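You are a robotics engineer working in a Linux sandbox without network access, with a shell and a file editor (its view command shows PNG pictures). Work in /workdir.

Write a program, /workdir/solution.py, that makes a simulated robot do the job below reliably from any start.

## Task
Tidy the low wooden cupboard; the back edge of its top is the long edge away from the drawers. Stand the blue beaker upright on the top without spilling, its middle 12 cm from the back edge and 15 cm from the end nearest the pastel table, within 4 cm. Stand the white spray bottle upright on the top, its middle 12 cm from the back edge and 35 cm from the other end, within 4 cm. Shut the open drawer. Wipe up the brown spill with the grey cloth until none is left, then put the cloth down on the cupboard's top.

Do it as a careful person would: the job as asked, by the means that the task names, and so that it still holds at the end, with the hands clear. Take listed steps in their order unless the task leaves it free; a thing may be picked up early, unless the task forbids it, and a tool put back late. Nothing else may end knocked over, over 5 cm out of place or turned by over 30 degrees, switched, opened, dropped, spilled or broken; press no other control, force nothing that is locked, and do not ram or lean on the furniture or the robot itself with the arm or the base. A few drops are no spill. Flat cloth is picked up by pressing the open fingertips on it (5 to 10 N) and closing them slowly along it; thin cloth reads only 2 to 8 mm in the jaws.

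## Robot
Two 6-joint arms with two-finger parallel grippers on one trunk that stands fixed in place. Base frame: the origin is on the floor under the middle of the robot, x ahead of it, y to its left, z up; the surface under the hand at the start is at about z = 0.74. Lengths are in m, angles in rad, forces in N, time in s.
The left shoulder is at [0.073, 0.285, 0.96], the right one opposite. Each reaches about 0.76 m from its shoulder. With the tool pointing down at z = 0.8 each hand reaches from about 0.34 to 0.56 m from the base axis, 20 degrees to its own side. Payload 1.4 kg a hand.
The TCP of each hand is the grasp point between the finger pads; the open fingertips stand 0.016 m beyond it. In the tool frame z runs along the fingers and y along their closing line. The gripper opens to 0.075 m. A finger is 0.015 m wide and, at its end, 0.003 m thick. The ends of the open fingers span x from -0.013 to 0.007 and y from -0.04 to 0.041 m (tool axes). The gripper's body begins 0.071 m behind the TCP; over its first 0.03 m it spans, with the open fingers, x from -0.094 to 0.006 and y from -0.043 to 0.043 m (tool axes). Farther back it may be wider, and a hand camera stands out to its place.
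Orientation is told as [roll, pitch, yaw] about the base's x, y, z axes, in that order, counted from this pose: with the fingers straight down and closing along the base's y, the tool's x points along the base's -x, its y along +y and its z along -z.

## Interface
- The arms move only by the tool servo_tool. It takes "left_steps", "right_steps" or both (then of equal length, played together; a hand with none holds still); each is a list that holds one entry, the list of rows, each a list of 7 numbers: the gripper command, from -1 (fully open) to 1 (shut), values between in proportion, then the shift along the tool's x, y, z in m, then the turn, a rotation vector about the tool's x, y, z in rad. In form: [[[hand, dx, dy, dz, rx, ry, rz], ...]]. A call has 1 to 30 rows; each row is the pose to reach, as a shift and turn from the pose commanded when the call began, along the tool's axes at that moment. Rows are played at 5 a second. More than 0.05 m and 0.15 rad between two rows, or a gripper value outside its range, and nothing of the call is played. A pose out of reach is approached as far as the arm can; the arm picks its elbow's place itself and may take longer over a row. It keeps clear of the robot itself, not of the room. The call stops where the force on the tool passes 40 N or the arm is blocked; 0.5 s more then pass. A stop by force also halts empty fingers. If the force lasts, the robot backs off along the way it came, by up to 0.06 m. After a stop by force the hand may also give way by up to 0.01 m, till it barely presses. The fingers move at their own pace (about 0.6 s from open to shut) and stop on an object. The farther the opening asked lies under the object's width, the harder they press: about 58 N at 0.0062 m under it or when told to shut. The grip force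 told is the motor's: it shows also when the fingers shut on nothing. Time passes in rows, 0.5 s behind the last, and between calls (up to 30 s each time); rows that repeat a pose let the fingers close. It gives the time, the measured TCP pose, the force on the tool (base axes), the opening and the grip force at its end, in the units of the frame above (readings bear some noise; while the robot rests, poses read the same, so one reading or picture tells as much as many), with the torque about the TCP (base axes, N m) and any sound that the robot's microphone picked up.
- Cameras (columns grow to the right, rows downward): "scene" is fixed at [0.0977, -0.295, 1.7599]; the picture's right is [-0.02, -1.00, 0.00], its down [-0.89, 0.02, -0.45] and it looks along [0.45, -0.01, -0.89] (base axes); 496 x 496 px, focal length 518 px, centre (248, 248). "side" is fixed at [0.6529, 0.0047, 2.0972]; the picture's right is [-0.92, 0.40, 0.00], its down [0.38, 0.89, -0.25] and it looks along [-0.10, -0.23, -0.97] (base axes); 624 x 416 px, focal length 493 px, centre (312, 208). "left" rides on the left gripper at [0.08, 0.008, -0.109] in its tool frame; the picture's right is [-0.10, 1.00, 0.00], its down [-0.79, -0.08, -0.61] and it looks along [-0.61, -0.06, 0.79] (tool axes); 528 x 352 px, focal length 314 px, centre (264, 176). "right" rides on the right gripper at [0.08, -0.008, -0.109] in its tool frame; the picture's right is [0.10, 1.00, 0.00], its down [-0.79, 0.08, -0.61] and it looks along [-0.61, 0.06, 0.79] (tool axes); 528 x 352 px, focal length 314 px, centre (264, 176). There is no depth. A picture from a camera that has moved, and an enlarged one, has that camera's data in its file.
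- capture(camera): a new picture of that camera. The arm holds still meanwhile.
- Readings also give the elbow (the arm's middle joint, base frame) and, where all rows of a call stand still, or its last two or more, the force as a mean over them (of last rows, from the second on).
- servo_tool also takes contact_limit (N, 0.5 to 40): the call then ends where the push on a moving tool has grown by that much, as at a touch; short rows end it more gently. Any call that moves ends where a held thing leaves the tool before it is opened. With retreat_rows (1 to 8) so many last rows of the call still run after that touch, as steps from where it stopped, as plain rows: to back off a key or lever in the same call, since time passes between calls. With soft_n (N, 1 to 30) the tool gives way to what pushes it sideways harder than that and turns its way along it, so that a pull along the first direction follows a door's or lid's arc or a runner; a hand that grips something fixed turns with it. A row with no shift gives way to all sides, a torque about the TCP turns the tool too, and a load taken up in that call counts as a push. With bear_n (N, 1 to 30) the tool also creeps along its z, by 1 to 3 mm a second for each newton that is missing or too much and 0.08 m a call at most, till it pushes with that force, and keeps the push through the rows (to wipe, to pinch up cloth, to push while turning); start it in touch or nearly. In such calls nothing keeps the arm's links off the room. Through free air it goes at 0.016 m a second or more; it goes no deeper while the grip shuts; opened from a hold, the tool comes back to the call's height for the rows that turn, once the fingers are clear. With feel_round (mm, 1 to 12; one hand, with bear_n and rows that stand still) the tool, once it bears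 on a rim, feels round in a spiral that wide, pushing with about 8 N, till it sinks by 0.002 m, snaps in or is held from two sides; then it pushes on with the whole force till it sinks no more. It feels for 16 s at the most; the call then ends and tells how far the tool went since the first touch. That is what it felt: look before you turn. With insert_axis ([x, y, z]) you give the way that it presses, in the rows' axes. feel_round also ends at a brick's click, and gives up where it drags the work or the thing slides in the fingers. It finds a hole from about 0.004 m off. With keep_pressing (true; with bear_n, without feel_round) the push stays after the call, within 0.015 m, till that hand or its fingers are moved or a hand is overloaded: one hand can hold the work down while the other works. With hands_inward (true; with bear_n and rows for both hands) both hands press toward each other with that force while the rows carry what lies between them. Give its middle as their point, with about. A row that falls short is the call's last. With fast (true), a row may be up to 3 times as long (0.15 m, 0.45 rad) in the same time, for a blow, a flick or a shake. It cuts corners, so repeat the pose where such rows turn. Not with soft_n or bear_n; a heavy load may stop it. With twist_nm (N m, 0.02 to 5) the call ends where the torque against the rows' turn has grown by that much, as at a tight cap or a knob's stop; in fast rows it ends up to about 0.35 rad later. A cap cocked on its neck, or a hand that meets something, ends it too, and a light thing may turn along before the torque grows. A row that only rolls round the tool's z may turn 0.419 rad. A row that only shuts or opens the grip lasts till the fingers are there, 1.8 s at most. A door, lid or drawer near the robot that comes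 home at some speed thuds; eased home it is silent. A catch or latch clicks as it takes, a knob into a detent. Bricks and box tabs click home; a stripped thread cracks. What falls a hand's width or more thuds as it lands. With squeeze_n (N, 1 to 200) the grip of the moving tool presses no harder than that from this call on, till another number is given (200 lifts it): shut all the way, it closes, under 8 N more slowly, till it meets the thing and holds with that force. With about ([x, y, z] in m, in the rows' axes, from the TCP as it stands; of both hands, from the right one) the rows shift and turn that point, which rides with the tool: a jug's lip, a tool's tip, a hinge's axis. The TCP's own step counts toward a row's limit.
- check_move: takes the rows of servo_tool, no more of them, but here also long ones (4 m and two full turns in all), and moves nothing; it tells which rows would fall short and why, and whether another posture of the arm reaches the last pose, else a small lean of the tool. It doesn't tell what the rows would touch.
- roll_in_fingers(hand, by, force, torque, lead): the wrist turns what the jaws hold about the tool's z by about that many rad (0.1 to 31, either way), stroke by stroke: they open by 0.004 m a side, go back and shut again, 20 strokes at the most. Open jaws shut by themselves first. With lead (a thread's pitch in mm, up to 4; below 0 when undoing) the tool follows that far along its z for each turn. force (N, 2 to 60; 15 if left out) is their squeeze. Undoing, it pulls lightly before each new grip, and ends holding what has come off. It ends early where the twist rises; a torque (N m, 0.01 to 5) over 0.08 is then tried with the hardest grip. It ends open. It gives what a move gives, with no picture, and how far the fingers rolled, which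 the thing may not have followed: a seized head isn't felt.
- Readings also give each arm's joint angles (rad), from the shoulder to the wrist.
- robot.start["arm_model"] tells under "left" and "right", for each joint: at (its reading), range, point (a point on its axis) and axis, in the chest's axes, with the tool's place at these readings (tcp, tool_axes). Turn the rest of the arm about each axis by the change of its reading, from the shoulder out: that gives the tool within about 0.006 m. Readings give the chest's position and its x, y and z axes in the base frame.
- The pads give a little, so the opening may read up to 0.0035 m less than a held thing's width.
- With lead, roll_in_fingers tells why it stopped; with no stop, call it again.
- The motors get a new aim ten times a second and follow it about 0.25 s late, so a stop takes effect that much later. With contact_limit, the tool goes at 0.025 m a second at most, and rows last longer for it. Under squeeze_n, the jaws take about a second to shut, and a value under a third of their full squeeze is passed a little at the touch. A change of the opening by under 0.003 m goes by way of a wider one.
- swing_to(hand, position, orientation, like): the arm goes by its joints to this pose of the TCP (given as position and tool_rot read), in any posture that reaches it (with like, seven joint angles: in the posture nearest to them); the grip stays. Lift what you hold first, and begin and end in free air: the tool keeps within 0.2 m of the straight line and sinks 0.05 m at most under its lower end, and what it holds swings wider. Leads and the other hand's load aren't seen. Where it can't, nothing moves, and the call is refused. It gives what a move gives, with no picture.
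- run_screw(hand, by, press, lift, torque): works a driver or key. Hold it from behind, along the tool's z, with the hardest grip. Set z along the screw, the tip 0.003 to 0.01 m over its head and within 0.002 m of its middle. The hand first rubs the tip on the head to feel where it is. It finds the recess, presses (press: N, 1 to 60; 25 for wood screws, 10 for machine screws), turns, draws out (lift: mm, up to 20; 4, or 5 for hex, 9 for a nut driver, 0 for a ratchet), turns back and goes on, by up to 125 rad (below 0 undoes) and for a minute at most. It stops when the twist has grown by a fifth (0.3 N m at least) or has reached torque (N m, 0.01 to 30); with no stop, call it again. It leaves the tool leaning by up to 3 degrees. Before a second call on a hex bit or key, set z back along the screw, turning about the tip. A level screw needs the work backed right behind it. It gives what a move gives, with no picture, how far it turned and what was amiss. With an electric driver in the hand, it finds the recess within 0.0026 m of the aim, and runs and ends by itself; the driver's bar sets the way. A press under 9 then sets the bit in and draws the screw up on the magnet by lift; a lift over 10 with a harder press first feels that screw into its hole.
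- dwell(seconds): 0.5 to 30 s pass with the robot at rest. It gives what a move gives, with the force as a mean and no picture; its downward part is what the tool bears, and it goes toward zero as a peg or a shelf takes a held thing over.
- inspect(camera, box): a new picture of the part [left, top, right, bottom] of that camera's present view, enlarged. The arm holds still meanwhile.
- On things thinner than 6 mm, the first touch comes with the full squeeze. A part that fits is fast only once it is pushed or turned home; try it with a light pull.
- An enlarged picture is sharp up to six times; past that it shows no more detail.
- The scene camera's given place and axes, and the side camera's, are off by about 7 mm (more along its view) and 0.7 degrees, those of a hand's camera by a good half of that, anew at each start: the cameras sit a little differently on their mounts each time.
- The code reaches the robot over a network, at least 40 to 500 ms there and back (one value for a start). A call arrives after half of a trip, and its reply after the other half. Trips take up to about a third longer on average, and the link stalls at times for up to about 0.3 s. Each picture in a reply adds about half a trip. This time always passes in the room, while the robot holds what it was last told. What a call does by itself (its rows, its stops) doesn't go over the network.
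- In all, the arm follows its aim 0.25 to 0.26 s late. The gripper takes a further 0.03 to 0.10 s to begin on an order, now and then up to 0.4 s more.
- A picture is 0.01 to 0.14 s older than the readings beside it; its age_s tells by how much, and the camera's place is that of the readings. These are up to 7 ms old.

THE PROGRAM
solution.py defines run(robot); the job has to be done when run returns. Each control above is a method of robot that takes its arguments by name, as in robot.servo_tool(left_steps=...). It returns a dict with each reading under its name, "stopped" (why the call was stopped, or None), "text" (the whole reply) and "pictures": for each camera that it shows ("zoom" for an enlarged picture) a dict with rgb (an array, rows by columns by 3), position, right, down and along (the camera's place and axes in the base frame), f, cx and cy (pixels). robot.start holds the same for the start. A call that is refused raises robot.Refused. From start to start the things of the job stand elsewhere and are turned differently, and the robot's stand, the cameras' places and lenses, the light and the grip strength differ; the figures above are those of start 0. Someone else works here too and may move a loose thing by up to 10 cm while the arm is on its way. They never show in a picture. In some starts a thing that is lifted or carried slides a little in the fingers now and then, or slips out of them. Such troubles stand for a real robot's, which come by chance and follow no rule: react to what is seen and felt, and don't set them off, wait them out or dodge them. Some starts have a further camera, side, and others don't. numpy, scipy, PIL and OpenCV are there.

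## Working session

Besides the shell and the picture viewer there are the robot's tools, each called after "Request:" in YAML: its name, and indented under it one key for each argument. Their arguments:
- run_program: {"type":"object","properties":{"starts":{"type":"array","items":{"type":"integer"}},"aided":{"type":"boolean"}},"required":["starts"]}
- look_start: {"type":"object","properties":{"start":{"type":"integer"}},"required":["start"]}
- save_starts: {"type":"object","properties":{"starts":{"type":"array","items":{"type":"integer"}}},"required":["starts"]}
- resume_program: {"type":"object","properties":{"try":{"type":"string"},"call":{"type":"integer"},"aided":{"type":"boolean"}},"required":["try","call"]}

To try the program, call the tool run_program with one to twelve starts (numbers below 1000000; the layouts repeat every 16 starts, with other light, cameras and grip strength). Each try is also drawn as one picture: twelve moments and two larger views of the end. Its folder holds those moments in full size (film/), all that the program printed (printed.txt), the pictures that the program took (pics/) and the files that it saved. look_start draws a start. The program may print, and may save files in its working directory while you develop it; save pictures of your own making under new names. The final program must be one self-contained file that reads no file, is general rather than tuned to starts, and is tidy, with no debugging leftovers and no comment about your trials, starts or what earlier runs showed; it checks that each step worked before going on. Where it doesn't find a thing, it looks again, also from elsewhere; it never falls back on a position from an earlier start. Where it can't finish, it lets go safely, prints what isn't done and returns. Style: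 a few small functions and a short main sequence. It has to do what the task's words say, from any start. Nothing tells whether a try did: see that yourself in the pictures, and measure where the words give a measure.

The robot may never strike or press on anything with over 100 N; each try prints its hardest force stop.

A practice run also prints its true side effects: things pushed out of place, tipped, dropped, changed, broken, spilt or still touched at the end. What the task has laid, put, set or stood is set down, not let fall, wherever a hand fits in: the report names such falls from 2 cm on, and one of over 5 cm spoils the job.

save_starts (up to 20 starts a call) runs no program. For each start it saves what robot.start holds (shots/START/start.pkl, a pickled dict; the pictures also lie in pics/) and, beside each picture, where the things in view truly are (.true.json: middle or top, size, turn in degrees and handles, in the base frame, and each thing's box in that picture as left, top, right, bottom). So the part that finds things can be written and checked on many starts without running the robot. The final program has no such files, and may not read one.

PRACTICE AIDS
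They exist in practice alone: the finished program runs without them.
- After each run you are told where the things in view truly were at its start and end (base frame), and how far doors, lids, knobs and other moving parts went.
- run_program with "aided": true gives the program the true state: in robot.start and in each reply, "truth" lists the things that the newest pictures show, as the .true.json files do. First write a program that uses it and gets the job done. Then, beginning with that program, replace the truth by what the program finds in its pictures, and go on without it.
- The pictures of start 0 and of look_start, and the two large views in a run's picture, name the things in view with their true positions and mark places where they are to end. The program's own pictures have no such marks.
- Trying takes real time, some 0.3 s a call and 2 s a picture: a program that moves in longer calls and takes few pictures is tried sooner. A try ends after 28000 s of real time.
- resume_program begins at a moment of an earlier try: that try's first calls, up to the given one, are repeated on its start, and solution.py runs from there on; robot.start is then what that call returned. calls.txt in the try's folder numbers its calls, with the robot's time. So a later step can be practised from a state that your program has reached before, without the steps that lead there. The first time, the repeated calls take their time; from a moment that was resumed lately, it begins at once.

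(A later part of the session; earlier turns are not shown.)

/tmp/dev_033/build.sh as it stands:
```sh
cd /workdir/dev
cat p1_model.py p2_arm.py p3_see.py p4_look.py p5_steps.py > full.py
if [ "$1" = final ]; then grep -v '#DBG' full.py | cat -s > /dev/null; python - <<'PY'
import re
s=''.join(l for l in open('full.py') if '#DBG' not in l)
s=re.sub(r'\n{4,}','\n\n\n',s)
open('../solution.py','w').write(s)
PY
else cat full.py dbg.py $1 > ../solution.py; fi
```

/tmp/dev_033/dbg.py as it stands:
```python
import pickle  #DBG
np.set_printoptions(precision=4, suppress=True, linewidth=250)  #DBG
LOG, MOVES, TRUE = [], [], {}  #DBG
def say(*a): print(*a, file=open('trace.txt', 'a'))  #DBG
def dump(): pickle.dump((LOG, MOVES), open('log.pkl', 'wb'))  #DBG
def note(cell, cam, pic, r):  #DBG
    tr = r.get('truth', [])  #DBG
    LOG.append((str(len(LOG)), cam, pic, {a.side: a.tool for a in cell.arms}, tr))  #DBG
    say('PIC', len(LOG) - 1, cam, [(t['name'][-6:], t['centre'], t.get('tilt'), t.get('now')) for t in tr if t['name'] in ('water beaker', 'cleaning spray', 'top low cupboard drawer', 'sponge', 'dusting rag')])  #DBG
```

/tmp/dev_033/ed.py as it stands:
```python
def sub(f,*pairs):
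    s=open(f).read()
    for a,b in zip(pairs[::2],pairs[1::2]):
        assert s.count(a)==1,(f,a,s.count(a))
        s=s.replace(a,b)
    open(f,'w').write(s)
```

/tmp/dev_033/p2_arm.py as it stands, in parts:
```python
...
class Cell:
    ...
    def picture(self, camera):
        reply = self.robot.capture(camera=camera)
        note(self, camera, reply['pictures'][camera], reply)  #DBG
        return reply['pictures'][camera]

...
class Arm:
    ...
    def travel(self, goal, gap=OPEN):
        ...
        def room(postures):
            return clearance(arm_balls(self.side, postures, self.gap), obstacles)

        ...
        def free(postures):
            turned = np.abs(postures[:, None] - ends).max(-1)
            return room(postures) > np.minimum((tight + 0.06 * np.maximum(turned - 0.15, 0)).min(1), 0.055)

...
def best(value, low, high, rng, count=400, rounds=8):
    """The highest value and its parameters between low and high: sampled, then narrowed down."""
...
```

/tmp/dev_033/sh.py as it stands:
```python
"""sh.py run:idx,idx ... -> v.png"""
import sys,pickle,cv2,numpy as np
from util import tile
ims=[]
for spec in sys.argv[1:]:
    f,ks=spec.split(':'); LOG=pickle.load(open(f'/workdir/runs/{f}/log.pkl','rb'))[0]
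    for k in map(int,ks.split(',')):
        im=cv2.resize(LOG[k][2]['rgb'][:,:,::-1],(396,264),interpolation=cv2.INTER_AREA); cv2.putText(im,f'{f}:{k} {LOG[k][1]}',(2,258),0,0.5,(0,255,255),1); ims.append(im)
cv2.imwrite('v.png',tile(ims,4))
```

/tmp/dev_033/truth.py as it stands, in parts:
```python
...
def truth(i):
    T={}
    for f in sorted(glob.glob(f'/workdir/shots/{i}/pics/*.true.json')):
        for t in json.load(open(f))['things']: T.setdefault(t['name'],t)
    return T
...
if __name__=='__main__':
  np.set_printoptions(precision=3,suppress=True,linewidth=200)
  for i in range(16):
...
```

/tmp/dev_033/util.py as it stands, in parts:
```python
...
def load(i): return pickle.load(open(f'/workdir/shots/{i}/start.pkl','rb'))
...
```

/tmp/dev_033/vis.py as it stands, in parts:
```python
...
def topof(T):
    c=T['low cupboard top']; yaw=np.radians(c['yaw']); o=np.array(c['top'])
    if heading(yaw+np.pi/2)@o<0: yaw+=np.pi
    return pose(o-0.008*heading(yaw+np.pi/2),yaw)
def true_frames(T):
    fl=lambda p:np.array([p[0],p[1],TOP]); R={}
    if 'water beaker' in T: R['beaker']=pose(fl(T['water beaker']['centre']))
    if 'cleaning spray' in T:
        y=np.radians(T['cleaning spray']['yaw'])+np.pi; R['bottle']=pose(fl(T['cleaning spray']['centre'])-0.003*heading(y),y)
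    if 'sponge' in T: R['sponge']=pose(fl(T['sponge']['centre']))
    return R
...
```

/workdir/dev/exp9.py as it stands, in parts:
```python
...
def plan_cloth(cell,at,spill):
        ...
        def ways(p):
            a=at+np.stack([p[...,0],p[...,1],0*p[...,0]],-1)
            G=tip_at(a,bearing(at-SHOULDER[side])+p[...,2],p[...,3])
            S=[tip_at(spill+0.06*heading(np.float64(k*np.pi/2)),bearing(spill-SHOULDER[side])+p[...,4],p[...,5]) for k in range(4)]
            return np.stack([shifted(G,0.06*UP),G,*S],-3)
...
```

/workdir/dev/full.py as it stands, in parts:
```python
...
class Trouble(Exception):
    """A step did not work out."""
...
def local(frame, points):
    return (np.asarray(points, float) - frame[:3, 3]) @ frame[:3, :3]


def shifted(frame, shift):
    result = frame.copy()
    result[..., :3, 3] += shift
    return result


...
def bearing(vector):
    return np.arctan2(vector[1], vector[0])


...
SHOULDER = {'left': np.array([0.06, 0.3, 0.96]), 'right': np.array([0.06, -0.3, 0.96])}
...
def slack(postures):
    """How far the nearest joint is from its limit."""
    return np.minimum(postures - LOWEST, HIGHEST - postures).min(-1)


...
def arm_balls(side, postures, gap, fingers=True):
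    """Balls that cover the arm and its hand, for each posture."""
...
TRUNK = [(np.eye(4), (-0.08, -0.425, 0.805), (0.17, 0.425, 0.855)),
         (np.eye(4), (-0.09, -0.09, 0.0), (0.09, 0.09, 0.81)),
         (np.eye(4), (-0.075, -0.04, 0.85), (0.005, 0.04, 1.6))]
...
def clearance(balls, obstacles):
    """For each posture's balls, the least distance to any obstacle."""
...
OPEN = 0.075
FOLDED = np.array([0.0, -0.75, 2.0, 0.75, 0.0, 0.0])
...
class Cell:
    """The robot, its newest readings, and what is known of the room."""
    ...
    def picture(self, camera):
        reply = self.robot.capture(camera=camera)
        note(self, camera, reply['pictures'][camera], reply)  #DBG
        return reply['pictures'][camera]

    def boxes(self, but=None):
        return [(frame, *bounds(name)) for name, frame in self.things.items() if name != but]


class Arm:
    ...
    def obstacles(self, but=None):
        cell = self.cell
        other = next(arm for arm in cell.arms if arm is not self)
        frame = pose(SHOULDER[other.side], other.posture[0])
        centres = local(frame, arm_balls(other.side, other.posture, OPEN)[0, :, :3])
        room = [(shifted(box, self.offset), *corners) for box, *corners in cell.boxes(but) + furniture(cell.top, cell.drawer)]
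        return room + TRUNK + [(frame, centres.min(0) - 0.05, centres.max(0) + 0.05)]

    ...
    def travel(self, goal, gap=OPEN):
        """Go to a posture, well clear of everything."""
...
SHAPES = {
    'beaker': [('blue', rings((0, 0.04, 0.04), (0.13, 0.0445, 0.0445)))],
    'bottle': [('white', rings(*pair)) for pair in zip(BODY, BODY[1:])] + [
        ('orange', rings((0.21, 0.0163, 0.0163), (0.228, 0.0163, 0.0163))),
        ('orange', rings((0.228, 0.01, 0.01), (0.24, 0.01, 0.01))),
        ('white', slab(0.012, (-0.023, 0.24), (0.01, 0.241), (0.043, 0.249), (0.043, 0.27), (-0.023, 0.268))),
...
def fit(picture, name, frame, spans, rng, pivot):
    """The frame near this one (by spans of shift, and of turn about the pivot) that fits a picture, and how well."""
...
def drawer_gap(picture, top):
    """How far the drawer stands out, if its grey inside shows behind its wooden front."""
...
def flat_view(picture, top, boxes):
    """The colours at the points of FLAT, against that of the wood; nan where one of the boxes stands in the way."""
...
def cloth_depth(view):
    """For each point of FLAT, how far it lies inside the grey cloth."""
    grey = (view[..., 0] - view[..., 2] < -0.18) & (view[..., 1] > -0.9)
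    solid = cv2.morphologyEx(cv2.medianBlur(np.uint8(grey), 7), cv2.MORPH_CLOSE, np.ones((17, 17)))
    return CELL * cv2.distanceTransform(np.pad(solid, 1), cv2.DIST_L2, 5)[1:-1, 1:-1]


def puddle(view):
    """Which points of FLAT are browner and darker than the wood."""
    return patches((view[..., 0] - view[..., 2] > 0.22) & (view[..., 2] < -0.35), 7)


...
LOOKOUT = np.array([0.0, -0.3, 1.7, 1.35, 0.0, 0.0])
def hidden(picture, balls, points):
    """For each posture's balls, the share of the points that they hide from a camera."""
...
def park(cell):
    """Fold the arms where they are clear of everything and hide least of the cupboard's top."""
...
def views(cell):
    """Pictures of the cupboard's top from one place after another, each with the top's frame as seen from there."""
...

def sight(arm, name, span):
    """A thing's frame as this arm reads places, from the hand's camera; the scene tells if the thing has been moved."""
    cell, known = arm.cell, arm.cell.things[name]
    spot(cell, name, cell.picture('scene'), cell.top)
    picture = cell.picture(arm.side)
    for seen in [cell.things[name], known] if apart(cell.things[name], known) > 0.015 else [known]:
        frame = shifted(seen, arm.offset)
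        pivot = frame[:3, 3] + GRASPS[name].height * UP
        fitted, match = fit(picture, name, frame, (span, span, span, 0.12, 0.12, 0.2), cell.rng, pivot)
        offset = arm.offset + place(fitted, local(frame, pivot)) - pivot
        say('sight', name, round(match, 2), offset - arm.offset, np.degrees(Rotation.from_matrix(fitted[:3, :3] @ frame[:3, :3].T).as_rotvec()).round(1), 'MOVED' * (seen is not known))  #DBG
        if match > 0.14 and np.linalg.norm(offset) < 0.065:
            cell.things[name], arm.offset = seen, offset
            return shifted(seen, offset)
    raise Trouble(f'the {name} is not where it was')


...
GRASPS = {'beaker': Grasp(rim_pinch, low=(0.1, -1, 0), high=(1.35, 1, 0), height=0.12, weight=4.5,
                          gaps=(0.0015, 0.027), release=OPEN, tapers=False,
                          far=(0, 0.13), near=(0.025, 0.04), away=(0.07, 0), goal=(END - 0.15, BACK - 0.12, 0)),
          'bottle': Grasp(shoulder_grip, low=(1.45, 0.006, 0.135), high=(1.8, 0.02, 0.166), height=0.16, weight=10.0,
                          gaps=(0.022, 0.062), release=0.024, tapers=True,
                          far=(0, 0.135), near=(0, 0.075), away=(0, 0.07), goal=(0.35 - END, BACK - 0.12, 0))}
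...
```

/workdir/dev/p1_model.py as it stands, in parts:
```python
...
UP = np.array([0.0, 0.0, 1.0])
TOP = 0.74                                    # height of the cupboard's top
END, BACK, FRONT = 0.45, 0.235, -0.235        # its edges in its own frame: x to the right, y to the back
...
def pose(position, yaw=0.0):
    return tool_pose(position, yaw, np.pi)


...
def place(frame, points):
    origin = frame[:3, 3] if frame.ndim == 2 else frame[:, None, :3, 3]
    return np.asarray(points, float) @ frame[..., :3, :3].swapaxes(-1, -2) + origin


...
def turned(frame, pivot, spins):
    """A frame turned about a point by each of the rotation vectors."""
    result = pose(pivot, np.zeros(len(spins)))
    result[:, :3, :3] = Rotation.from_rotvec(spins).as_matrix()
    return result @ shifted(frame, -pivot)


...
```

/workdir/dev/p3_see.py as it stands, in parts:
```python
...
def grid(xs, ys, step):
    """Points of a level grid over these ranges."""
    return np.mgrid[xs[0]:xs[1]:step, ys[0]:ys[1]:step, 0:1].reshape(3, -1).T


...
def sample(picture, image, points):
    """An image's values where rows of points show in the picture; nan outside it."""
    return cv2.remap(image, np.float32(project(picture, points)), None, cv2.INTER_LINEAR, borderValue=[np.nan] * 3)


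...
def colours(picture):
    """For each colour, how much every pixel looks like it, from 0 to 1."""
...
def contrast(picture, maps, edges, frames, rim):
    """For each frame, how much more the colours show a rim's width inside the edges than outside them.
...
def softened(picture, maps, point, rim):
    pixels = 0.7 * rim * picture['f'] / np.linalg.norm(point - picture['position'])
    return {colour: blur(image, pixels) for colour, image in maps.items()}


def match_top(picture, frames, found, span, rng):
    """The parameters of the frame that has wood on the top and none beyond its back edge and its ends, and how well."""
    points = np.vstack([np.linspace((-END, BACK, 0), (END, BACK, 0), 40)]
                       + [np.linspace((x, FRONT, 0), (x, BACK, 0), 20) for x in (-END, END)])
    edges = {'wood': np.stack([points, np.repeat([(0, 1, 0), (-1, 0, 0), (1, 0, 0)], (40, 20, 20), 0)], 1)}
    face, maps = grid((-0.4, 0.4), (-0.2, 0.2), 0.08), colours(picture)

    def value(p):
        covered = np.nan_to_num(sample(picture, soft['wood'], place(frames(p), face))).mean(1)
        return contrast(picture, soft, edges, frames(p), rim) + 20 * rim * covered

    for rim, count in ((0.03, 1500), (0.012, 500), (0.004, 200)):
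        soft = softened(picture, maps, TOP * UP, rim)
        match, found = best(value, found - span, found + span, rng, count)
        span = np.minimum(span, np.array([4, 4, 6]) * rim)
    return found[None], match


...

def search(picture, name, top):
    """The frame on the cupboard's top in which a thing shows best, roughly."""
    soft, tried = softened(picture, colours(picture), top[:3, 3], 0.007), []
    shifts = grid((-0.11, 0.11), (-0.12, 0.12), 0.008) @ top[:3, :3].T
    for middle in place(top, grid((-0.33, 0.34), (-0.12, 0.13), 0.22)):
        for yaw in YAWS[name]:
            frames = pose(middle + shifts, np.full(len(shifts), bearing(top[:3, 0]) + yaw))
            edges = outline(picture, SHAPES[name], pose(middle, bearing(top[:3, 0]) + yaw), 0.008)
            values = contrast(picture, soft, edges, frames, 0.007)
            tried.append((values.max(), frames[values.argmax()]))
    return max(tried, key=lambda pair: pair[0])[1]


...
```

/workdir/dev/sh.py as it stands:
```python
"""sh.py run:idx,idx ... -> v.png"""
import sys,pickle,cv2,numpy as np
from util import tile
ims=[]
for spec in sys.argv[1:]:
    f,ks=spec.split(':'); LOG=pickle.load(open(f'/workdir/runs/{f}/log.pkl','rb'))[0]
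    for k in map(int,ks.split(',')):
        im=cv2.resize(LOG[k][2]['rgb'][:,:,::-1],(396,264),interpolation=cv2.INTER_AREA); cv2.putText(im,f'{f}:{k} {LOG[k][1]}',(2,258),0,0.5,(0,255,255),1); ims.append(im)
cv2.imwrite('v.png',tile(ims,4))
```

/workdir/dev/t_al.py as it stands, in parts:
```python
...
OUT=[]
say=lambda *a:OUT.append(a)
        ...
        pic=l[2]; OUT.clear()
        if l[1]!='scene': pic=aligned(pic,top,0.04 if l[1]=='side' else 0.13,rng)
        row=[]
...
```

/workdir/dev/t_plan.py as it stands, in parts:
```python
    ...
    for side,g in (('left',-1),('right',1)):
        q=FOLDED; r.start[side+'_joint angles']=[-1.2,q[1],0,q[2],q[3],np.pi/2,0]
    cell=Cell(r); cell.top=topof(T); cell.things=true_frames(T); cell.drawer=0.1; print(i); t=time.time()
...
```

View /workdir/dev/v.png

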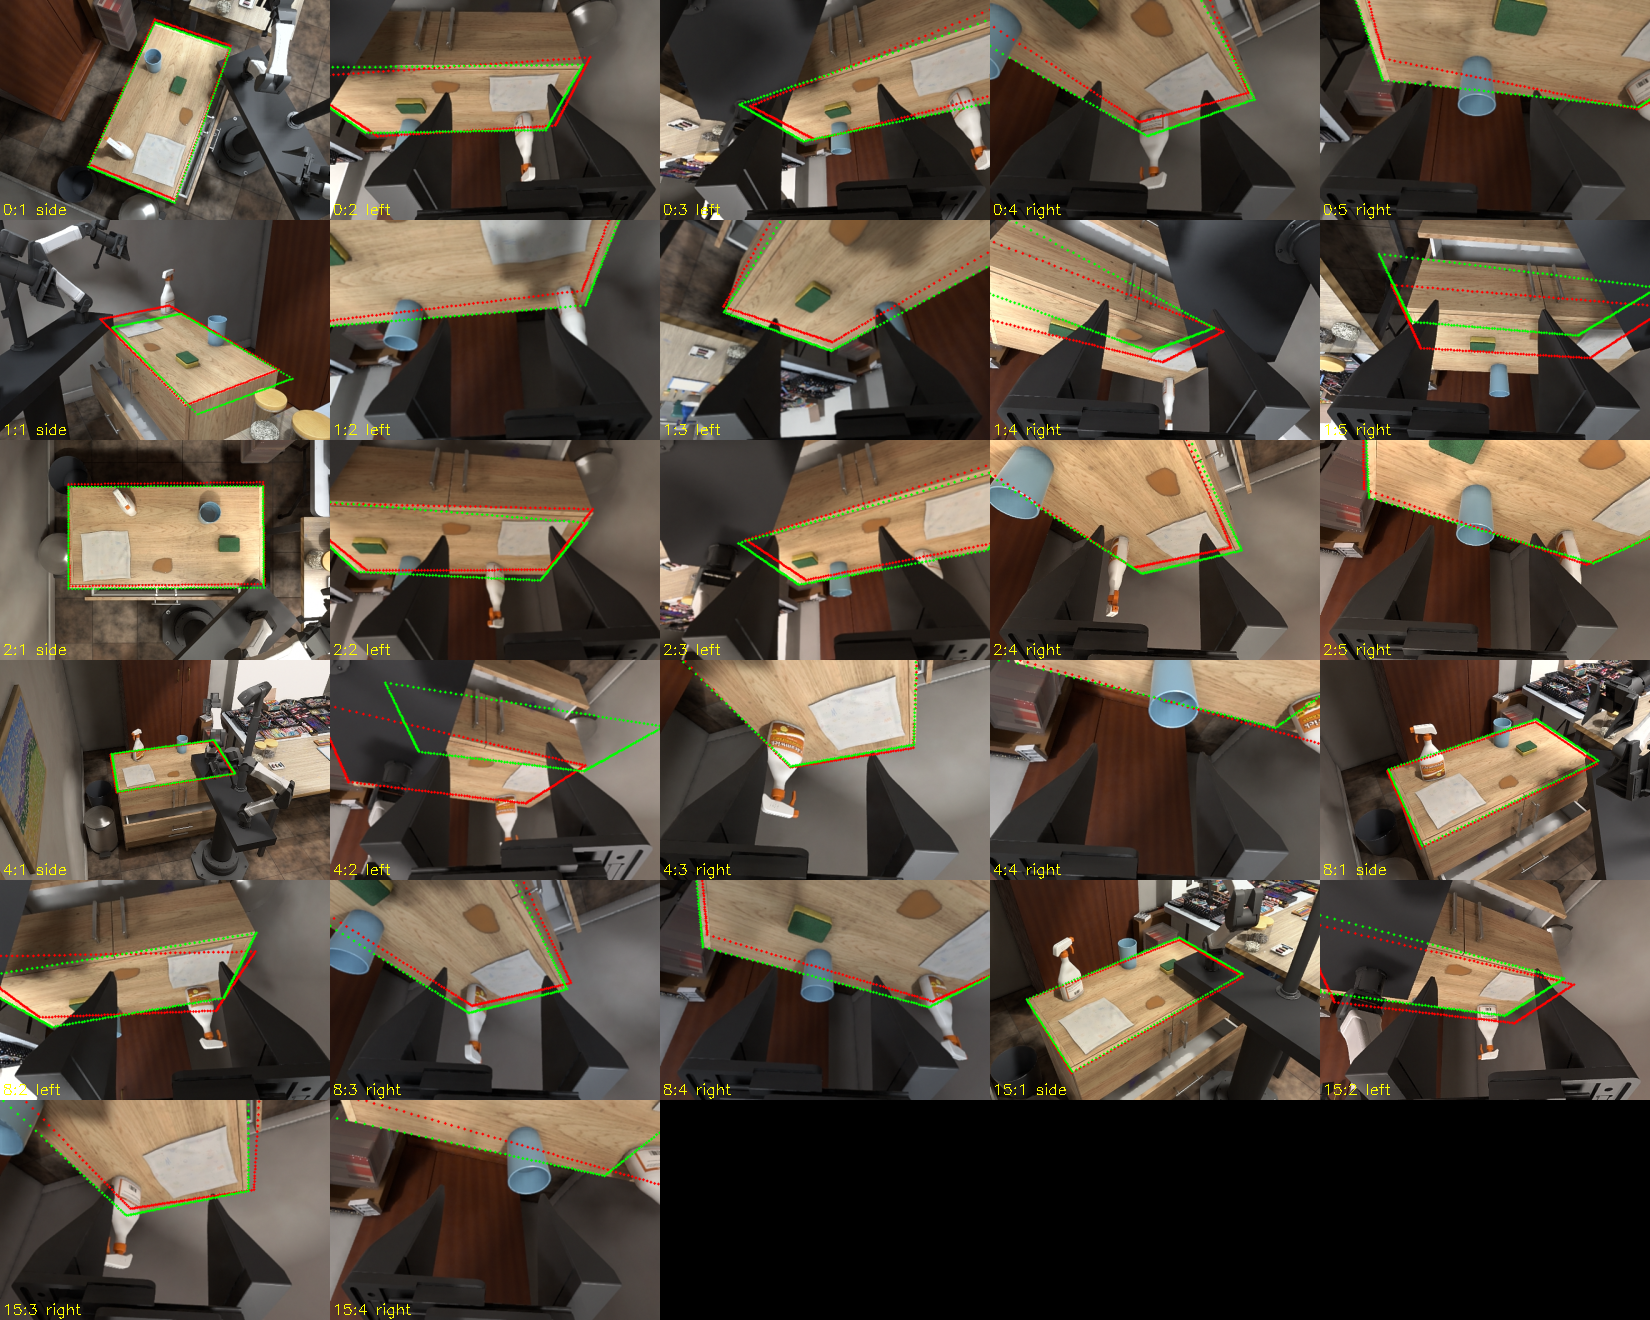

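```bash
cd /workdir/dev; export OMP_NUM_THREADS=1; python - <<'E'
from ed import sub
s=open('p3_see.py').read()
a=s.index('def match_top('); b=s.index('def search(')
new='''def top_edges():
    """The back edge and the ends of the top: wood lies inside them and none beyond."""
    points = np.vstack([np.linspace((-END, BACK, 0), (END, BACK, 0), 40)]
                       + [np.linspace((x, FRONT, 0), (x, BACK, 0), 20) for x in (-END, END)])
    return {'wood': np.stack([points, np.repeat([(0, 1, 0), (-1, 0, 0), (1, 0, 0)], (40, 20, 20), 0)], 1)}


def find_top(picture, rng):
    """The frame of the cupboard's top, which has its drawers toward the robot, and how well it fits."""
    face, maps = grid((-0.4, 0.4), (-0.2, 0.2), 0.08), colours(picture)
    found, span = np.array([0.4, 0.0, 0.0]), np.array([0.6, 1.0, 1.2])

    def frames(p):
        return pose(np.column_stack([p[:, :2], np.full(len(p), TOP)]), np.arctan2(p[:, 1], p[:, 0]) - np.pi / 2 + p[:, 2])

    def value(p):
        covered = np.nan_to_num(sample(picture, soft['wood'], place(frames(p), face))).mean(1)
        return contrast(picture, soft, top_edges(), frames(p), rim) + 20 * rim * covered

    for rim, count in ((0.03, 1500), (0.012, 500), (0.004, 200)):
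        soft = softened(picture, maps, TOP * UP, rim)
        match, found = best(value, found - span, found + span, rng, count)
        span = np.array([4, 4, 6]) * rim
    return frames(found[None])[0], match


def aligned(picture, top, span, rng):
    """A picture with its camera turned by up to span, so that it shows the top in its known place; None if it does not."""
    maps, turn = colours(picture), np.zeros(3)

    def value(p):
        return contrast(picture, soft, top_edges(), turned(top, picture['position'], p), rim) - 0.04 * ((p / span) ** 2).sum(1)

    for rim, reach in ((0.012, span), (0.004, span / 4)):
        soft = softened(picture, maps, top[:3, 3], rim)
        match, turn = best(value, turn - reach, turn + reach, rng)
    say('aligned', round(match, 2), np.degrees(turn).round(1))  #DBG
    if match > 0.08:
        return {**picture, **{axis: Rotation.from_rotvec(-turn).apply(np.array(picture[axis])) for axis in ('right', 'down', 'along')}}


'''
open('p3_see.py','w').write(s[:a]+new+s[b:])
sub('p2_arm.py','''            turned = np.abs(postures[:, None] - ends).max(-1)
            return room(postures) > np.minimum((tight + 0.06 * np.maximum(turned - 0.15, 0)).min(1), 0.055)''','''            gone = np.abs(postures[:, None] - ends).max(-1)
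            return room(postures) > np.minimum((tight + 0.06 * np.maximum(gone - 0.15, 0)).min(1), 0.055)''')
sub('t_al.py',"if l[1]!='scene': pic=aligned(pic,top,0.04 if l[1]=='side' else 0.13,rng)","if l[1]!='scene': pic=aligned(pic,top,0.025 if l[1]=='side' else 0.12,rng)\n        if pic is None: print(d,l[0],l[1],'NONE',OUT[0][1:]); continue")
E
bash build.sh; timeout 570 python t_al.py 034_start{0,1,2,4,8,15} | sed 's/np.float64//; s/array//'
```

```text
034_start0 0 scene  beaker 0.43 [0. 0.] bottle 0.34 [0. 0.]
034_start0 1 side ((0.55), ([ 0.5, -0.3, -0.2])) beaker 0.33 [-0. -4.] bottle 0.28 [-2. -2.]
034_start0 2 left ((0.15), ([ 0.5, -1. , -3.4])) beaker 0.16 [ 2. -1.] bottle 0.28 [ 1. -5.]
034_start0 3 left ((0.1), ([-0.2, -1.1, -4. ])) beaker 0.30 [ 3. -2.] bottle 0.32 [ 1. -5.]
034_start0 4 right ((0.11), ([-1.6, -4.1,  3.4])) beaker 0.54 [2. 1.] bottle 0.22 [ 1. -8.]
034_start0 5 right ((0.23), ([-5.3, -0.7,  2.9])) beaker 0.47 [ 0. -0.] bottle 0.23 [-22.  -6.]
034_start1 0 scene  beaker 0.49 [0. 0.] bottle 0.24 [0. 0.]
034_start1 1 side ((0.22), ([-0.4, -0.1, -0.3])) beaker 0.34 [-14.   0.] bottle 0.14 [-10.  -8.]
034_start1 2 left ((0.25), ([ 3.6, -1.3, -0.6])) beaker 0.42 [0. 1.] bottle 0.13 [  77. -247.]
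034_start1 3 left ((0.19), ([ 1.1, -2.6, -1.1])) beaker 0.18 [ 5. -0.] bottle 0.06 [ 590. -412.]
034_start1 4 right ((0.11), ([ 6.2, -1.5,  3.5])) beaker 0.02 [-344. -419.] bottle 0.18 [ 11. -15.]
034_start1 5 right ((0.1), ([ 3.9, -4. ,  3.9])) beaker 0.45 [11. 10.] bottle 0.05 [ 134. -321.]
034_start2 0 scene  beaker 0.28 [0. 0.] bottle 0.26 [0. 0.]
034_start2 1 side ((0.62), ([ 0.5,  0.4, -0.3])) beaker 0.32 [-0.  2.] bottle 0.23 [10. -4.]
034_start2 2 left ((0.11), ([-0.6, -0.8, -1.6])) beaker 0.11 [-4.  7.] bottle 0.24 [-6. 14.]
034_start2 3 left ((0.1), ([-1.2, -0.5, -2.4])) beaker 0.22 [-5. 10.] bottle 0.04 [ -48. -304.]
034_start2 4 right ((0.09), ([ 0.6, -1.3,  2.3])) beaker 0.35 [-5.  3.] bottle 0.25 [ 1. -7.]
034_start2 5 right ((0.19), ([-1.4, -0.3,  2.4])) beaker 0.34 [-3.  1.] bottle 0.12 [ 245. -200.]
034_start4 0 scene  beaker 0.37 [0. 0.] bottle 0.32 [0. 0.]
034_start4 1 side ((0.31), ([-0.1,  0.2, -0.1])) beaker 0.19 [-1.  1.] bottle 0.23 [1. 1.]
034_start4 2 left ((0.12), ([-0.9, -1.1,  0.7])) beaker 0.01 [  42. -313.] bottle 0.11 [ 6. -9.]
034_start4 3 right ((0.13), ([-0.5,  0.8,  0.7])) beaker 0.01 [-298. -231.] bottle 0.31 [ 1. -1.]
034_start4 4 right ((0.21), ([-0.2,  1.7,  0.4])) beaker 0.51 [-3.  0.] bottle 0.11 [604.  96.]
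034_start8 0 scene  beaker 0.36 [0. 0.] bottle 0.33 [0. 0.]
034_start8 1 side ((0.29), ([-0.6,  0.2, -0. ])) beaker 0.31 [-3.  4.] bottle 0.35 [-0. -3.]
034_start8 2 left ((0.15), ([-3.2,  4.7,  4.8])) beaker 0.11 [-3.  8.] bottle 0.31 [ -5. -14.]
034_start8 3 right ((0.11), ([-0.3, -2.1, -0.7])) beaker 0.62 [-7.  5.] bottle 0.20 [-5. -4.]
034_start8 4 right ((0.24), ([-2.7, -1.7,  0.1])) beaker 0.50 [5. 5.] bottle 0.21 [7. 6.]
034_start15 0 scene  beaker 0.30 [0. 0.] bottle 0.36 [0. 0.]
034_start15 1 side ((0.27), ([-0.1,  0.6,  0.4])) beaker 0.27 [-1.  2.] bottle 0.32 [-1. -3.]
034_start15 2 left ((0.11), ([ 2. ,  1.4, -2.2])) beaker 0.01 [ 102. -290.] bottle 0.28 [2. 2.]
034_start15 3 right ((0.11), ([-3.2, -0.4,  0.2])) beaker 0.27 [-9.  3.] bottle 0.18 [ 4. -7.]
034_start15 4 right ((0.2), ([-4.3,  3.1,  0.7])) beaker 0.47 [-1.  4.] bottle 0.09 [632.  87.]
```

```bash
cd /workdir/dev; grep -n "def aligned\|def top_edges\|def turned" p*.py; grep -n "top)" p4_look.py p5_steps.py; grep -n "views\|find(" p*.py; tail -3 ../solution.py; cat ed.py; ls
```

```text
p1_model.py:49:def turned(frame, pivot, spins):
p3_see.py:121:def top_edges():
p3_see.py:147:def aligned(picture, top, span, rng):
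p4_look.py:55:        found = finder(picture, top)
p4_look.py:62:def open_view(cell, picture, top):
p4_look.py:69:def spot(cell, name, picture, top):
p4_look.py:71:    rough = search(picture, name, top)
p4_look.py:75:        cell.things[name] = cell.top @ np.linalg.inv(top) @ frame
p4_look.py:81:        spot(cell, name, picture, cell.top)
p4_look.py:89:        cell.drawer = drawer_gap(picture, top) or cell.drawer
p4_look.py:101:    spot(cell, name, cell.picture('scene'), cell.top)
p5_steps.py:201:        cell.drawer = drawer_gap(cell.picture('scene'), cell.top) or (0 if cell.latched else 0.02)
p5_steps.py:212:def see_cloth(cell, picture, top):
p5_steps.py:214:    depth = cloth_depth(open_view(cell, picture, top))
p5_steps.py:220:def see_spill(cell, picture, top):
p5_steps.py:222:    count, labels, sizes, _ = cv2.connectedComponentsWithStats(np.uint8(puddle(open_view(cell, picture, top))))
p4_look.py:38:def views(cell):
p4_look.py:52:def find(cell, name, finder):
p4_look.py:54:    for picture, top in views(cell):
p4_look.py:95:    return find(cell, 'cupboard', lambda picture, _: survey(cell, picture))
p5_steps.py:145:    frame = find(cell, name, partial(spot, cell, name))
p5_steps.py:203:        cell.drawer = find(cell, 'open drawer', drawer_gap)
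p5_steps.py:279:    depth = find(cell, 'cloth', partial(see_cloth, cell))
p5_steps.py:320:        cell.spill = find(cell, 'spill', partial(see_spill, cell))
p5_steps.py:326:    return not len(cell.stains) and find(cell, 'cloth', partial(see_cloth, cell)).any()
    tr = r.get('truth', [])  #DBG
    LOG.append((str(len(LOG)), cam, pic, {a.side: a.tool for a in cell.arms}, tr))  #DBG
    say('PIC', len(LOG) - 1, cam, [(t['name'][-6:], t['centre'], t.get('tilt'), t.get('now')) for t in tr if t['name'] in ('water beaker', 'cleaning spray', 'top low cupboard drawer', 'sponge', 'dusting rag')])  #DBG
def sub(f,*pairs):
    s=open(f).read()
    for a,b in zip(pairs[::2],pairs[1::2]):
        assert s.count(a)==1,(f,a,s.count(a))
        s=s.replace(a,b)
    open(f,'w').write(s)
a.txt
aid.py
b.txt
build.sh
cat.py
coll.py
core0.py
dbg.py
dr.py
ed.py
exp1.py
exp10.py
exp11.py
exp12.py
exp2.py
exp3.py
exp4.py
exp5.py
exp6.py
exp7.py
exp8.py
exp9.py
fake.py
feas.py
full.py
k1.py
k2.py
k3.py
keep.pkl
keep2.pkl
log.pkl
m1.png
m2.png
m3.png
mk16.py
mont.py
old2_p1.py
old2_p2.py
old2_p3.py
old2_p4.py
old3_p4.py
old3_p5.py
old_p1.py
old_p2.py
p1_model.py
p2_arm.py
p3_see.py
p4_look.py
p5_steps.py
pnp.py
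rep.py
sh.py
showlog.py
sights.pkl
t_al.py
t_all.py
t_b.py
t_c.py
t_dr.py
t_flat.py
t_fp.py
t_g.py
t_hand.py
t_m.py
t_plan.py
t_rect.py
t_s.py
t_shape.py
t_sp.py
t_top.py
t_whole.py
truth.py
util.py
v.png
v2.png
vis.py
x_views.py
```

```bash
cd /workdir/dev; export OMP_NUM_THREADS=1; python - <<'E'
from ed import sub
s=open('p4_look.py').read()
a=s.index('def views('); b=s.index('def sight(')
new='''def views(cell):
    """Pictures of the cupboard's top from one place after another, each with how far its camera may be turned off."""
    yield cell.picture('scene'), 0
    if 'side' in cell.robot.start['pictures']:
        yield cell.picture('side'), 0.025
    targets = place(cell.top, [(END - 0.15, 0, 0), (0.15 - END, 0, 0)])
    for arm, target in sorted(product(cell.arms, targets), key=lambda pair: np.linalg.norm(pair[1] - SHOULDER[pair[0].side])):
        posture = LOOKOUT + bearing(target - SHOULDER[arm.side]) * np.eye(6)[0]
        if slack(posture) > 0 and clearance(arm_balls(arm.side, posture, OPEN), arm.obstacles()) > 0.05:
            arm.travel(posture)
            picture = cell.picture(arm.side)
            park(cell)
            yield picture, 0.12


def find(cell, name, finder):
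    """What the finder makes out in the first view that shows it."""
    for picture, span in views(cell):
        picture = aligned(picture, cell.top, span, cell.rng) if span else picture
        found = picture and finder(cell, picture)
        if found is not None:
            return found
    raise Trouble(f'the {name} is not to be seen')


def open_view(cell, picture):
    """The colours over the top, but for where the robot or a thing stands in the way."""
    balls = np.vstack([arm_balls(arm.side, arm.posture, OPEN)[0] for arm in cell.arms])
    arms = [(pose(ball[:3]), [-0.7 * ball[3]] * 3, [0.7 * ball[3]] * 3) for ball in balls]
    return flat_view(picture, cell.top, cell.boxes() + TRUNK[:1] + arms)


def spot(cell, picture, name):
    """Note and return a thing's frame, if the picture shows it standing on the top."""
    rough = search(picture, name, cell.top)
    frame, match = fit(picture, name, rough, (0.015, 0.015, 0, 0, 0, 0.3), cell.rng, rough[:3, 3])
    say('spot', name, round(match, 2), local(cell.top, frame[:3, 3]))  #DBG
    if match > 0.14:
        cell.things[name] = frame
        return frame


def spot_all(cell, picture):
    for name in SHAPES:
        spot(cell, picture, name)


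def survey(cell, picture):
    """Note where the cupboard, its drawer and the things on it are; True if the cupboard shows well."""
    top, match = find_top(picture, cell.rng)
    if match > 0.15 or cell.top is None:
        cell.top = top
        cell.drawer = drawer_gap(picture, top) or cell.drawer
        spot_all(cell, picture)
    return match > 0.15


def sees_cupboard(cell):
    return any(survey(cell, picture) for picture, _ in views(cell))


'''
open('p4_look.py','w').write(s[:a]+new+s[b:])
sub('p4_look.py',"spot(cell, name, cell.picture('scene'), cell.top)","spot(cell, cell.picture('scene'), name)")
sub('p5_steps.py',"partial(spot, cell, name)","partial(spot, name=name)",
 "find(cell, 'open drawer', drawer_gap)","find(cell, 'open drawer', lambda _, picture: drawer_gap(picture, cell.top))",
 "def see_cloth(cell, picture, top):","def see_cloth(cell, picture):",
 "cloth_depth(open_view(cell, picture, top))","cloth_depth(open_view(cell, picture))",
 "def see_spill(cell, picture, top):","def see_spill(cell, picture):",
 "puddle(open_view(cell, picture, top))","puddle(open_view(cell, picture))",
 "depth = find(cell, 'cloth', partial(see_cloth, cell))","depth = find(cell, 'cloth', see_cloth)",
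 "find(cell, 'spill', partial(see_spill, cell))","find(cell, 'spill', see_spill)",
 "find(cell, 'cloth', partial(see_cloth, cell)).any()","find(cell, 'cloth', see_cloth).any()")
E
bash build.sh
cat > t_park.py <<'E'
import sys,time,os
exec(open('full.py').read()); exec(open('dbg.py').read())
from truth import truth
from util import load
src=open('vis.py').read(); exec(src[src.index('np.set_print'):])
np.set_printoptions(precision=2,suppress=True,linewidth=200)
class R: pass
for i in map(int,sys.argv[1:]):
    r=R(); r.start=dict(load(i)); T=truth(i)
    for side,g in (('left',-1),('right',1)):
        q=FOLDED; r.start[side+'_joint angles']=[-1.2,q[1],0,q[2],q[3],np.pi/2,0]
    cell=Cell(r); cell.top=topof(T); cell.things=true_frames(T); cell.drawer=0.0
    for n in GRASPS: cell.things[n]=shifted(cell.things[n],place(cell.top,GRASPS[n].goal)-cell.things[n][:3,3])
    postures = FOLDED + np.linspace(-2.2, 2.2, 23)[:, None] * np.eye(6)[0]
    points = place(cell.top, np.mgrid[-END:END:19j, FRONT:BACK:9j, 0:0.15:2j].reshape(3, -1).T)
    pic=r.start['pictures']['scene']
    for arm in cell.arms:
        balls=arm_balls(arm.side,postures,OPEN); ok=clearance(balls,arm.obstacles())>=0.06
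        h=hidden(pic,balls,points)
        if h[ok].max()<0.02: continue
        f=lambda v:' '.join('%2d'%min(99,100*x) if o else ' .' for x,o in zip(v,ok))
        print(i,arm.side[0],'top',f(h))
        for n in ('beaker','bottle'):
            v=hidden(pic,balls,np.linspace(0,0.13,4)[:,None]*UP+cell.things[n][:3,3])
            if v[ok].any(): print(i,arm.side[0],n[:3],f(v))
E
python t_park.py 0 1 2 4 5 6 13 14 15 20 21 22 29 30 31
```

```text
0 r top  0  1  2  .  .  . 18 20 19 19 19 17 14 10  5  1  0  1  .  .  .  .  .
0 r bea  0  0  0  .  .  . 75 50 75  0  0  0  0  0  0  0  0  0  .  .  .  .  .
1 l top  .  .  .  .  .  0  0  0  0  0  1  2  5  7  7  5  3  .  .  .  0  0  0
2 r top  8  5  4  .  .  . 11 16 21 26 27 28 26 26 20 15 11  6  .  .  .  .  .
2 r bea  0  0  0  .  .  .  0 99 99 99 99 50  0  0  0  0  0  0  .  .  .  .  .
4 r top  8  6  6  .  .  . 10 14 18 21 25 26 26 21 17 12  9  8  .  .  .  .  .
4 r bea  0  0  0  .  .  .  0 25 75 99 99 99 50  0  0  0  0  0  .  .  .  .  .
5 r top  5  4  5  .  .  . 17 20 23 25 25 22 20 14  9  6  6  6  .  .  .  .  .
5 r bea  0  0  0  .  .  . 99 99 99 99 50  0  0  0  0  0  0  0  .  .  .  .  .
6 r top  5  4  3  .  .  .  9 12 16 21 23 23 21 17 12  7  5  4  .  .  .  .  .
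6 r bea  0  0  0  .  .  .  0 50 99 99 99 99 50  0  0  0  0  0  .  .  .  .  .
13 r top  6  5  4  .  .  . 12 16 19 23 25 23 21 15 11  7  6  5  .  .  .  .  .
13 r bea  0  0  0  .  .  . 25 99 99 99 99 75  0  0  0  0  0  0  .  .  .  .  .
14 r top 16 17 18  .  .  . 28 31 33 35 35 31 30 25 21 17 16 17  .  .  .  .  .
14 r bea  0  0  0  .  .  . 99 99 99 99 75 50  0  0  0  0  0  0  .  .  .  .  .
15 r top 15 15 15  .  .  . 21 24 28 30 32 31 30 25 21 18 16 16  .  .  .  .  .
15 r bea  0  0  0  .  .  . 99 99 99 99 99 99 99 50  0  0  0  0  .  .  .  .  .
20 r top  8 11 13  .  .  . 27 28 29 27 27 25 19 14 10  9 10 12  .  .  .  .  .
20 r bea  0  0  0  .  .  . 99 99 99 25  0  0  0  0  0  0  0  0  .  .  .  .  .
21 r top  8  7  7  .  .  . 13 16 19 21 22 20 19 16 12 10  8  7  .  .  .  .  .
21 r bea  0  0  0  .  .  . 50 99 99 99 99 50  0  0  0  0  0  0  .  .  .  .  .
22 r top 12 13 14  .  .  . 24 28 30 33 33 32 28 24 19 15 13 14  .  .  .  .  .
22 r bea  0  0  0  .  .  . 99 99 99 99 99 99 50  0  0  0  0  0  .  .  .  .  .
29 r top  7  5  6  .  .  . 15 20 22 26 27 25 21 16 13  8  6  6  .  .  .  .  .
29 r bea  0  0  0  .  .  . 50 99 99 99 99 25  0  0  0  0  0  0  .  .  .  .  .
30 r top 15 17 19  .  .  . 30 31 31 30 30 27 25 21 16 14 15 17  .  .  .  .  .
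30 r bea  0  0 25  .  .  . 99 99 50  0  0  0  0  0  0  0  0  0  .  .  .  .  .
31 r top  3  3  3  .  .  .  9 13 16 19 21 19 18 13  9  5  3  3  .  .  .  .  .
31 r bea  0  0  0  .  .  . 25 75 99 99 99 99  0  0  0  0  0  0  .  .  .  .  .
```

```bash
cd /workdir/runs; for s in 47 52 70 93; do echo $s; grep -n "q \[ *-\?[0-9.]* *-0\.7[0-9]* *[12]\.[09]\|STEP" 033_start$s/trace.txt | sed 's/ t .* q / q /; s/lag.*//' | tr '\n' ';' | sed 's/  */ /g'; echo; done
```

```text
47
5: l 15 q [-0.8 -0.74 1.99 0.76 -0.01 -0. ] ;6: r 21 q [-1.8 -0.74 1.99 0.76 0.01 -0. ] ;12:STEP stand the beaker at its place;50: r 8 q [-1.8 -0.75 1.99 0.75 0. 0. ] ;56:STEP stand the bottle at its place;89: r 24 q [-1.85 -0.77 2.03 0.73 0.05 -0. ] ;93:STEP shut the drawer;130:STEP wipe up the spill and put the cloth down;183: r 27 q [-1.82 -0.74 1.99 0.76 0.02 0. ] ;188:STEP stand the beaker at its place;194:STEP stand the bottle at its place;
52
5: l 12 q [-0. -0.75 1.99 0.76 0. 0. ] ;12:STEP stand the beaker at its place;48:STEP stand the bottle at its place;88:STEP shut the drawer;120: r 3 q [ 1.16 -0.76 2.02 0.74 0.04 -0. ] ;123:STEP wipe up the spill and put the cloth down;180: r 26 q [ 1.24 -0.75 1.99 0.76 -0.04 -0. ] ;185:STEP stand the beaker at its place;189:STEP stand the bottle at its place;
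70
5: l 15 q [-0.79 -0.75 1.99 0.76 -0.02 -0. ] ;6: r 21 q [-1.8 -0.75 1.99 0.76 0.01 -0.01] ;12:STEP stand the beaker at its place;53:STEP stand the bottle at its place;91: r 22 q [-1.84 -0.76 2.01 0.75 0.04 0. ] ;95:STEP shut the drawer;134: r 24 q [-1.78 -0.74 2.01 0.72 -0.01 -0.01] ;137:STEP wipe up the spill and put the cloth down;192: r 4 q [-1.78 -0.75 1.98 0.76 -0.01 -0. ] ;197:STEP stand the beaker at its place;201:STEP stand the bottle at its place;
93
5: l 15 q [-0.79 -0.75 1.99 0.76 -0.02 -0.01] ;6: r 23 q [-2. -0.74 1.99 0.76 -0. -0.01] ;12:STEP stand the beaker at its place;52:STEP stand the bottle at its place;88: r 22 q [-2.03 -0.74 2.01 0.74 0.03 -0. ] ;92:STEP shut the drawer;126: r 21 q [-2. -0.74 2.03 0.73 0. 0. ] ;129:STEP wipe up the spill and put the cloth down;185: r 11 q [-2.07 -0.76 1.99 0.78 0.07 -0.01] ;190:STEP stand the beaker at its place;194:STEP stand the bottle at its place;
```

```bash
cd /workdir/runs; sed -n 124,131p 033_start47/trace.txt | cut -c1-200; sed -n 178,190p 033_start47/trace.txt | cut -c1-200; cd ../dev; python sh.py 033_start47:13,23,29 033_start52:12,22,28 033_start93:12,28
```

```text
    r 8 t 262.2 [0.4146, -0.1126, 0.4626] err [-7. -9. -6.] F [2.1, 2.5, -5.7] gap 0.0003 q [ 0.76  1.87  0.94  0.32 -0.9   1.02] lag [ 0.  4. -4. 26. -6. 13.]   
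    r 30 t 269.5 [0.6586, -0.5226, 1.0324] err [ 656.   25. -115.] F [4.4, -1.0, 0.4] gap 0.0752 q [-0.26  0.71  1.08  0.26 -0.54  0.81] lag [ -6.  33. -23.   1.  15.  10.]   
    r 30 t 276.2 [0.0251, -0.5932, 1.1852] err [ 23. -46.  38.] F [1.8, 0.7, -1.5] gap 0.0752 q [-1.66 -0.61  1.87  0.66 -0.08  0.11] lag [ 25.  28.  -2. -15. -21.  14.]   
    r 2 t 277.4 [0.005, -0.5571, 1.1457] err [  3. -10.  -2.] F [1.7, -2.7, 4.3] gap 0.0752 q [-1.77 -0.72  2.    0.72 -0.02  0.02] lag [ 27.  31.  -2. -26. -17.  17.]   
PIC 22 scene []
drawer edge 0.06407234 0.094
STEP wipe up the spill and put the cloth down
PIC 23 scene []
    r 12 t 368.4 [0.5606, -0.4365, 0.8035] err [-6. -2. -7.] F [-12.7, 2.7, -0.3] gap 0.0043 q [-0.27  1.1   0.84  0.96  0.   -0.  ] lag [  5. -28.  64. -33.   7.  13.]   
    r 4 t 370.0 [0.5648, -0.4356, 0.7702] err [-2. -2. -2.] F [-0.8, -0.2, 2.0] gap 0.0043 q [-0.26  1.15  0.88  0.86  0.    0.  ] lag [  7. -18.  29. -16.   7.  16.]   
    r 1 t 371.0 [0.5645, -0.4363, 0.7692] err [-0. -1. -1.] F [0.5, 0.2, 1.1] gap 0.0043 q [-0.27  1.15  0.88  0.86  0.01  0.01] lag [ 11. -15.  16.  -8.   7.  11.]   
    r 1 t 372.4 [0.5626, -0.4348, 0.7646] err [-2.  1. -6.] F [-4.0, 0.7, 0.8] gap 0.075 q [-0.26  1.15  0.9   0.85  0.01  0.01] lag [ 13. -14.  33. -22.   9.  11.]   
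    r 4 t 374.1 [0.5587, -0.4339, 0.8194] err [ -4.   1. -15.] F [10.0, -2.2, -0.4] gap 0.075 q [-0.27  1.1   0.77  1.05  0.01  0.02] lag [ 12.  -0.  41. -26.   7.  11.]   
    r 27 t 380.4 [0.0011, -0.5461, 1.1486] err [-1.  1.  1.] F [3.0, -1.3, 4.5] gap 0.075 q [-1.82 -0.74  1.99  0.76  0.02  0.  ] lag [-20.   5. -12.  13.  21.   0.]   
PIC 27 zoom []
stains 0 
PIC 28 scene []
cloth 0.08208839 [-0.2685 -0.081   0.    ]
STEP stand the beaker at its place
PIC 29 scene []
spot beaker 0.05 [ 0.1804 -0.1243 -0.    ]
```

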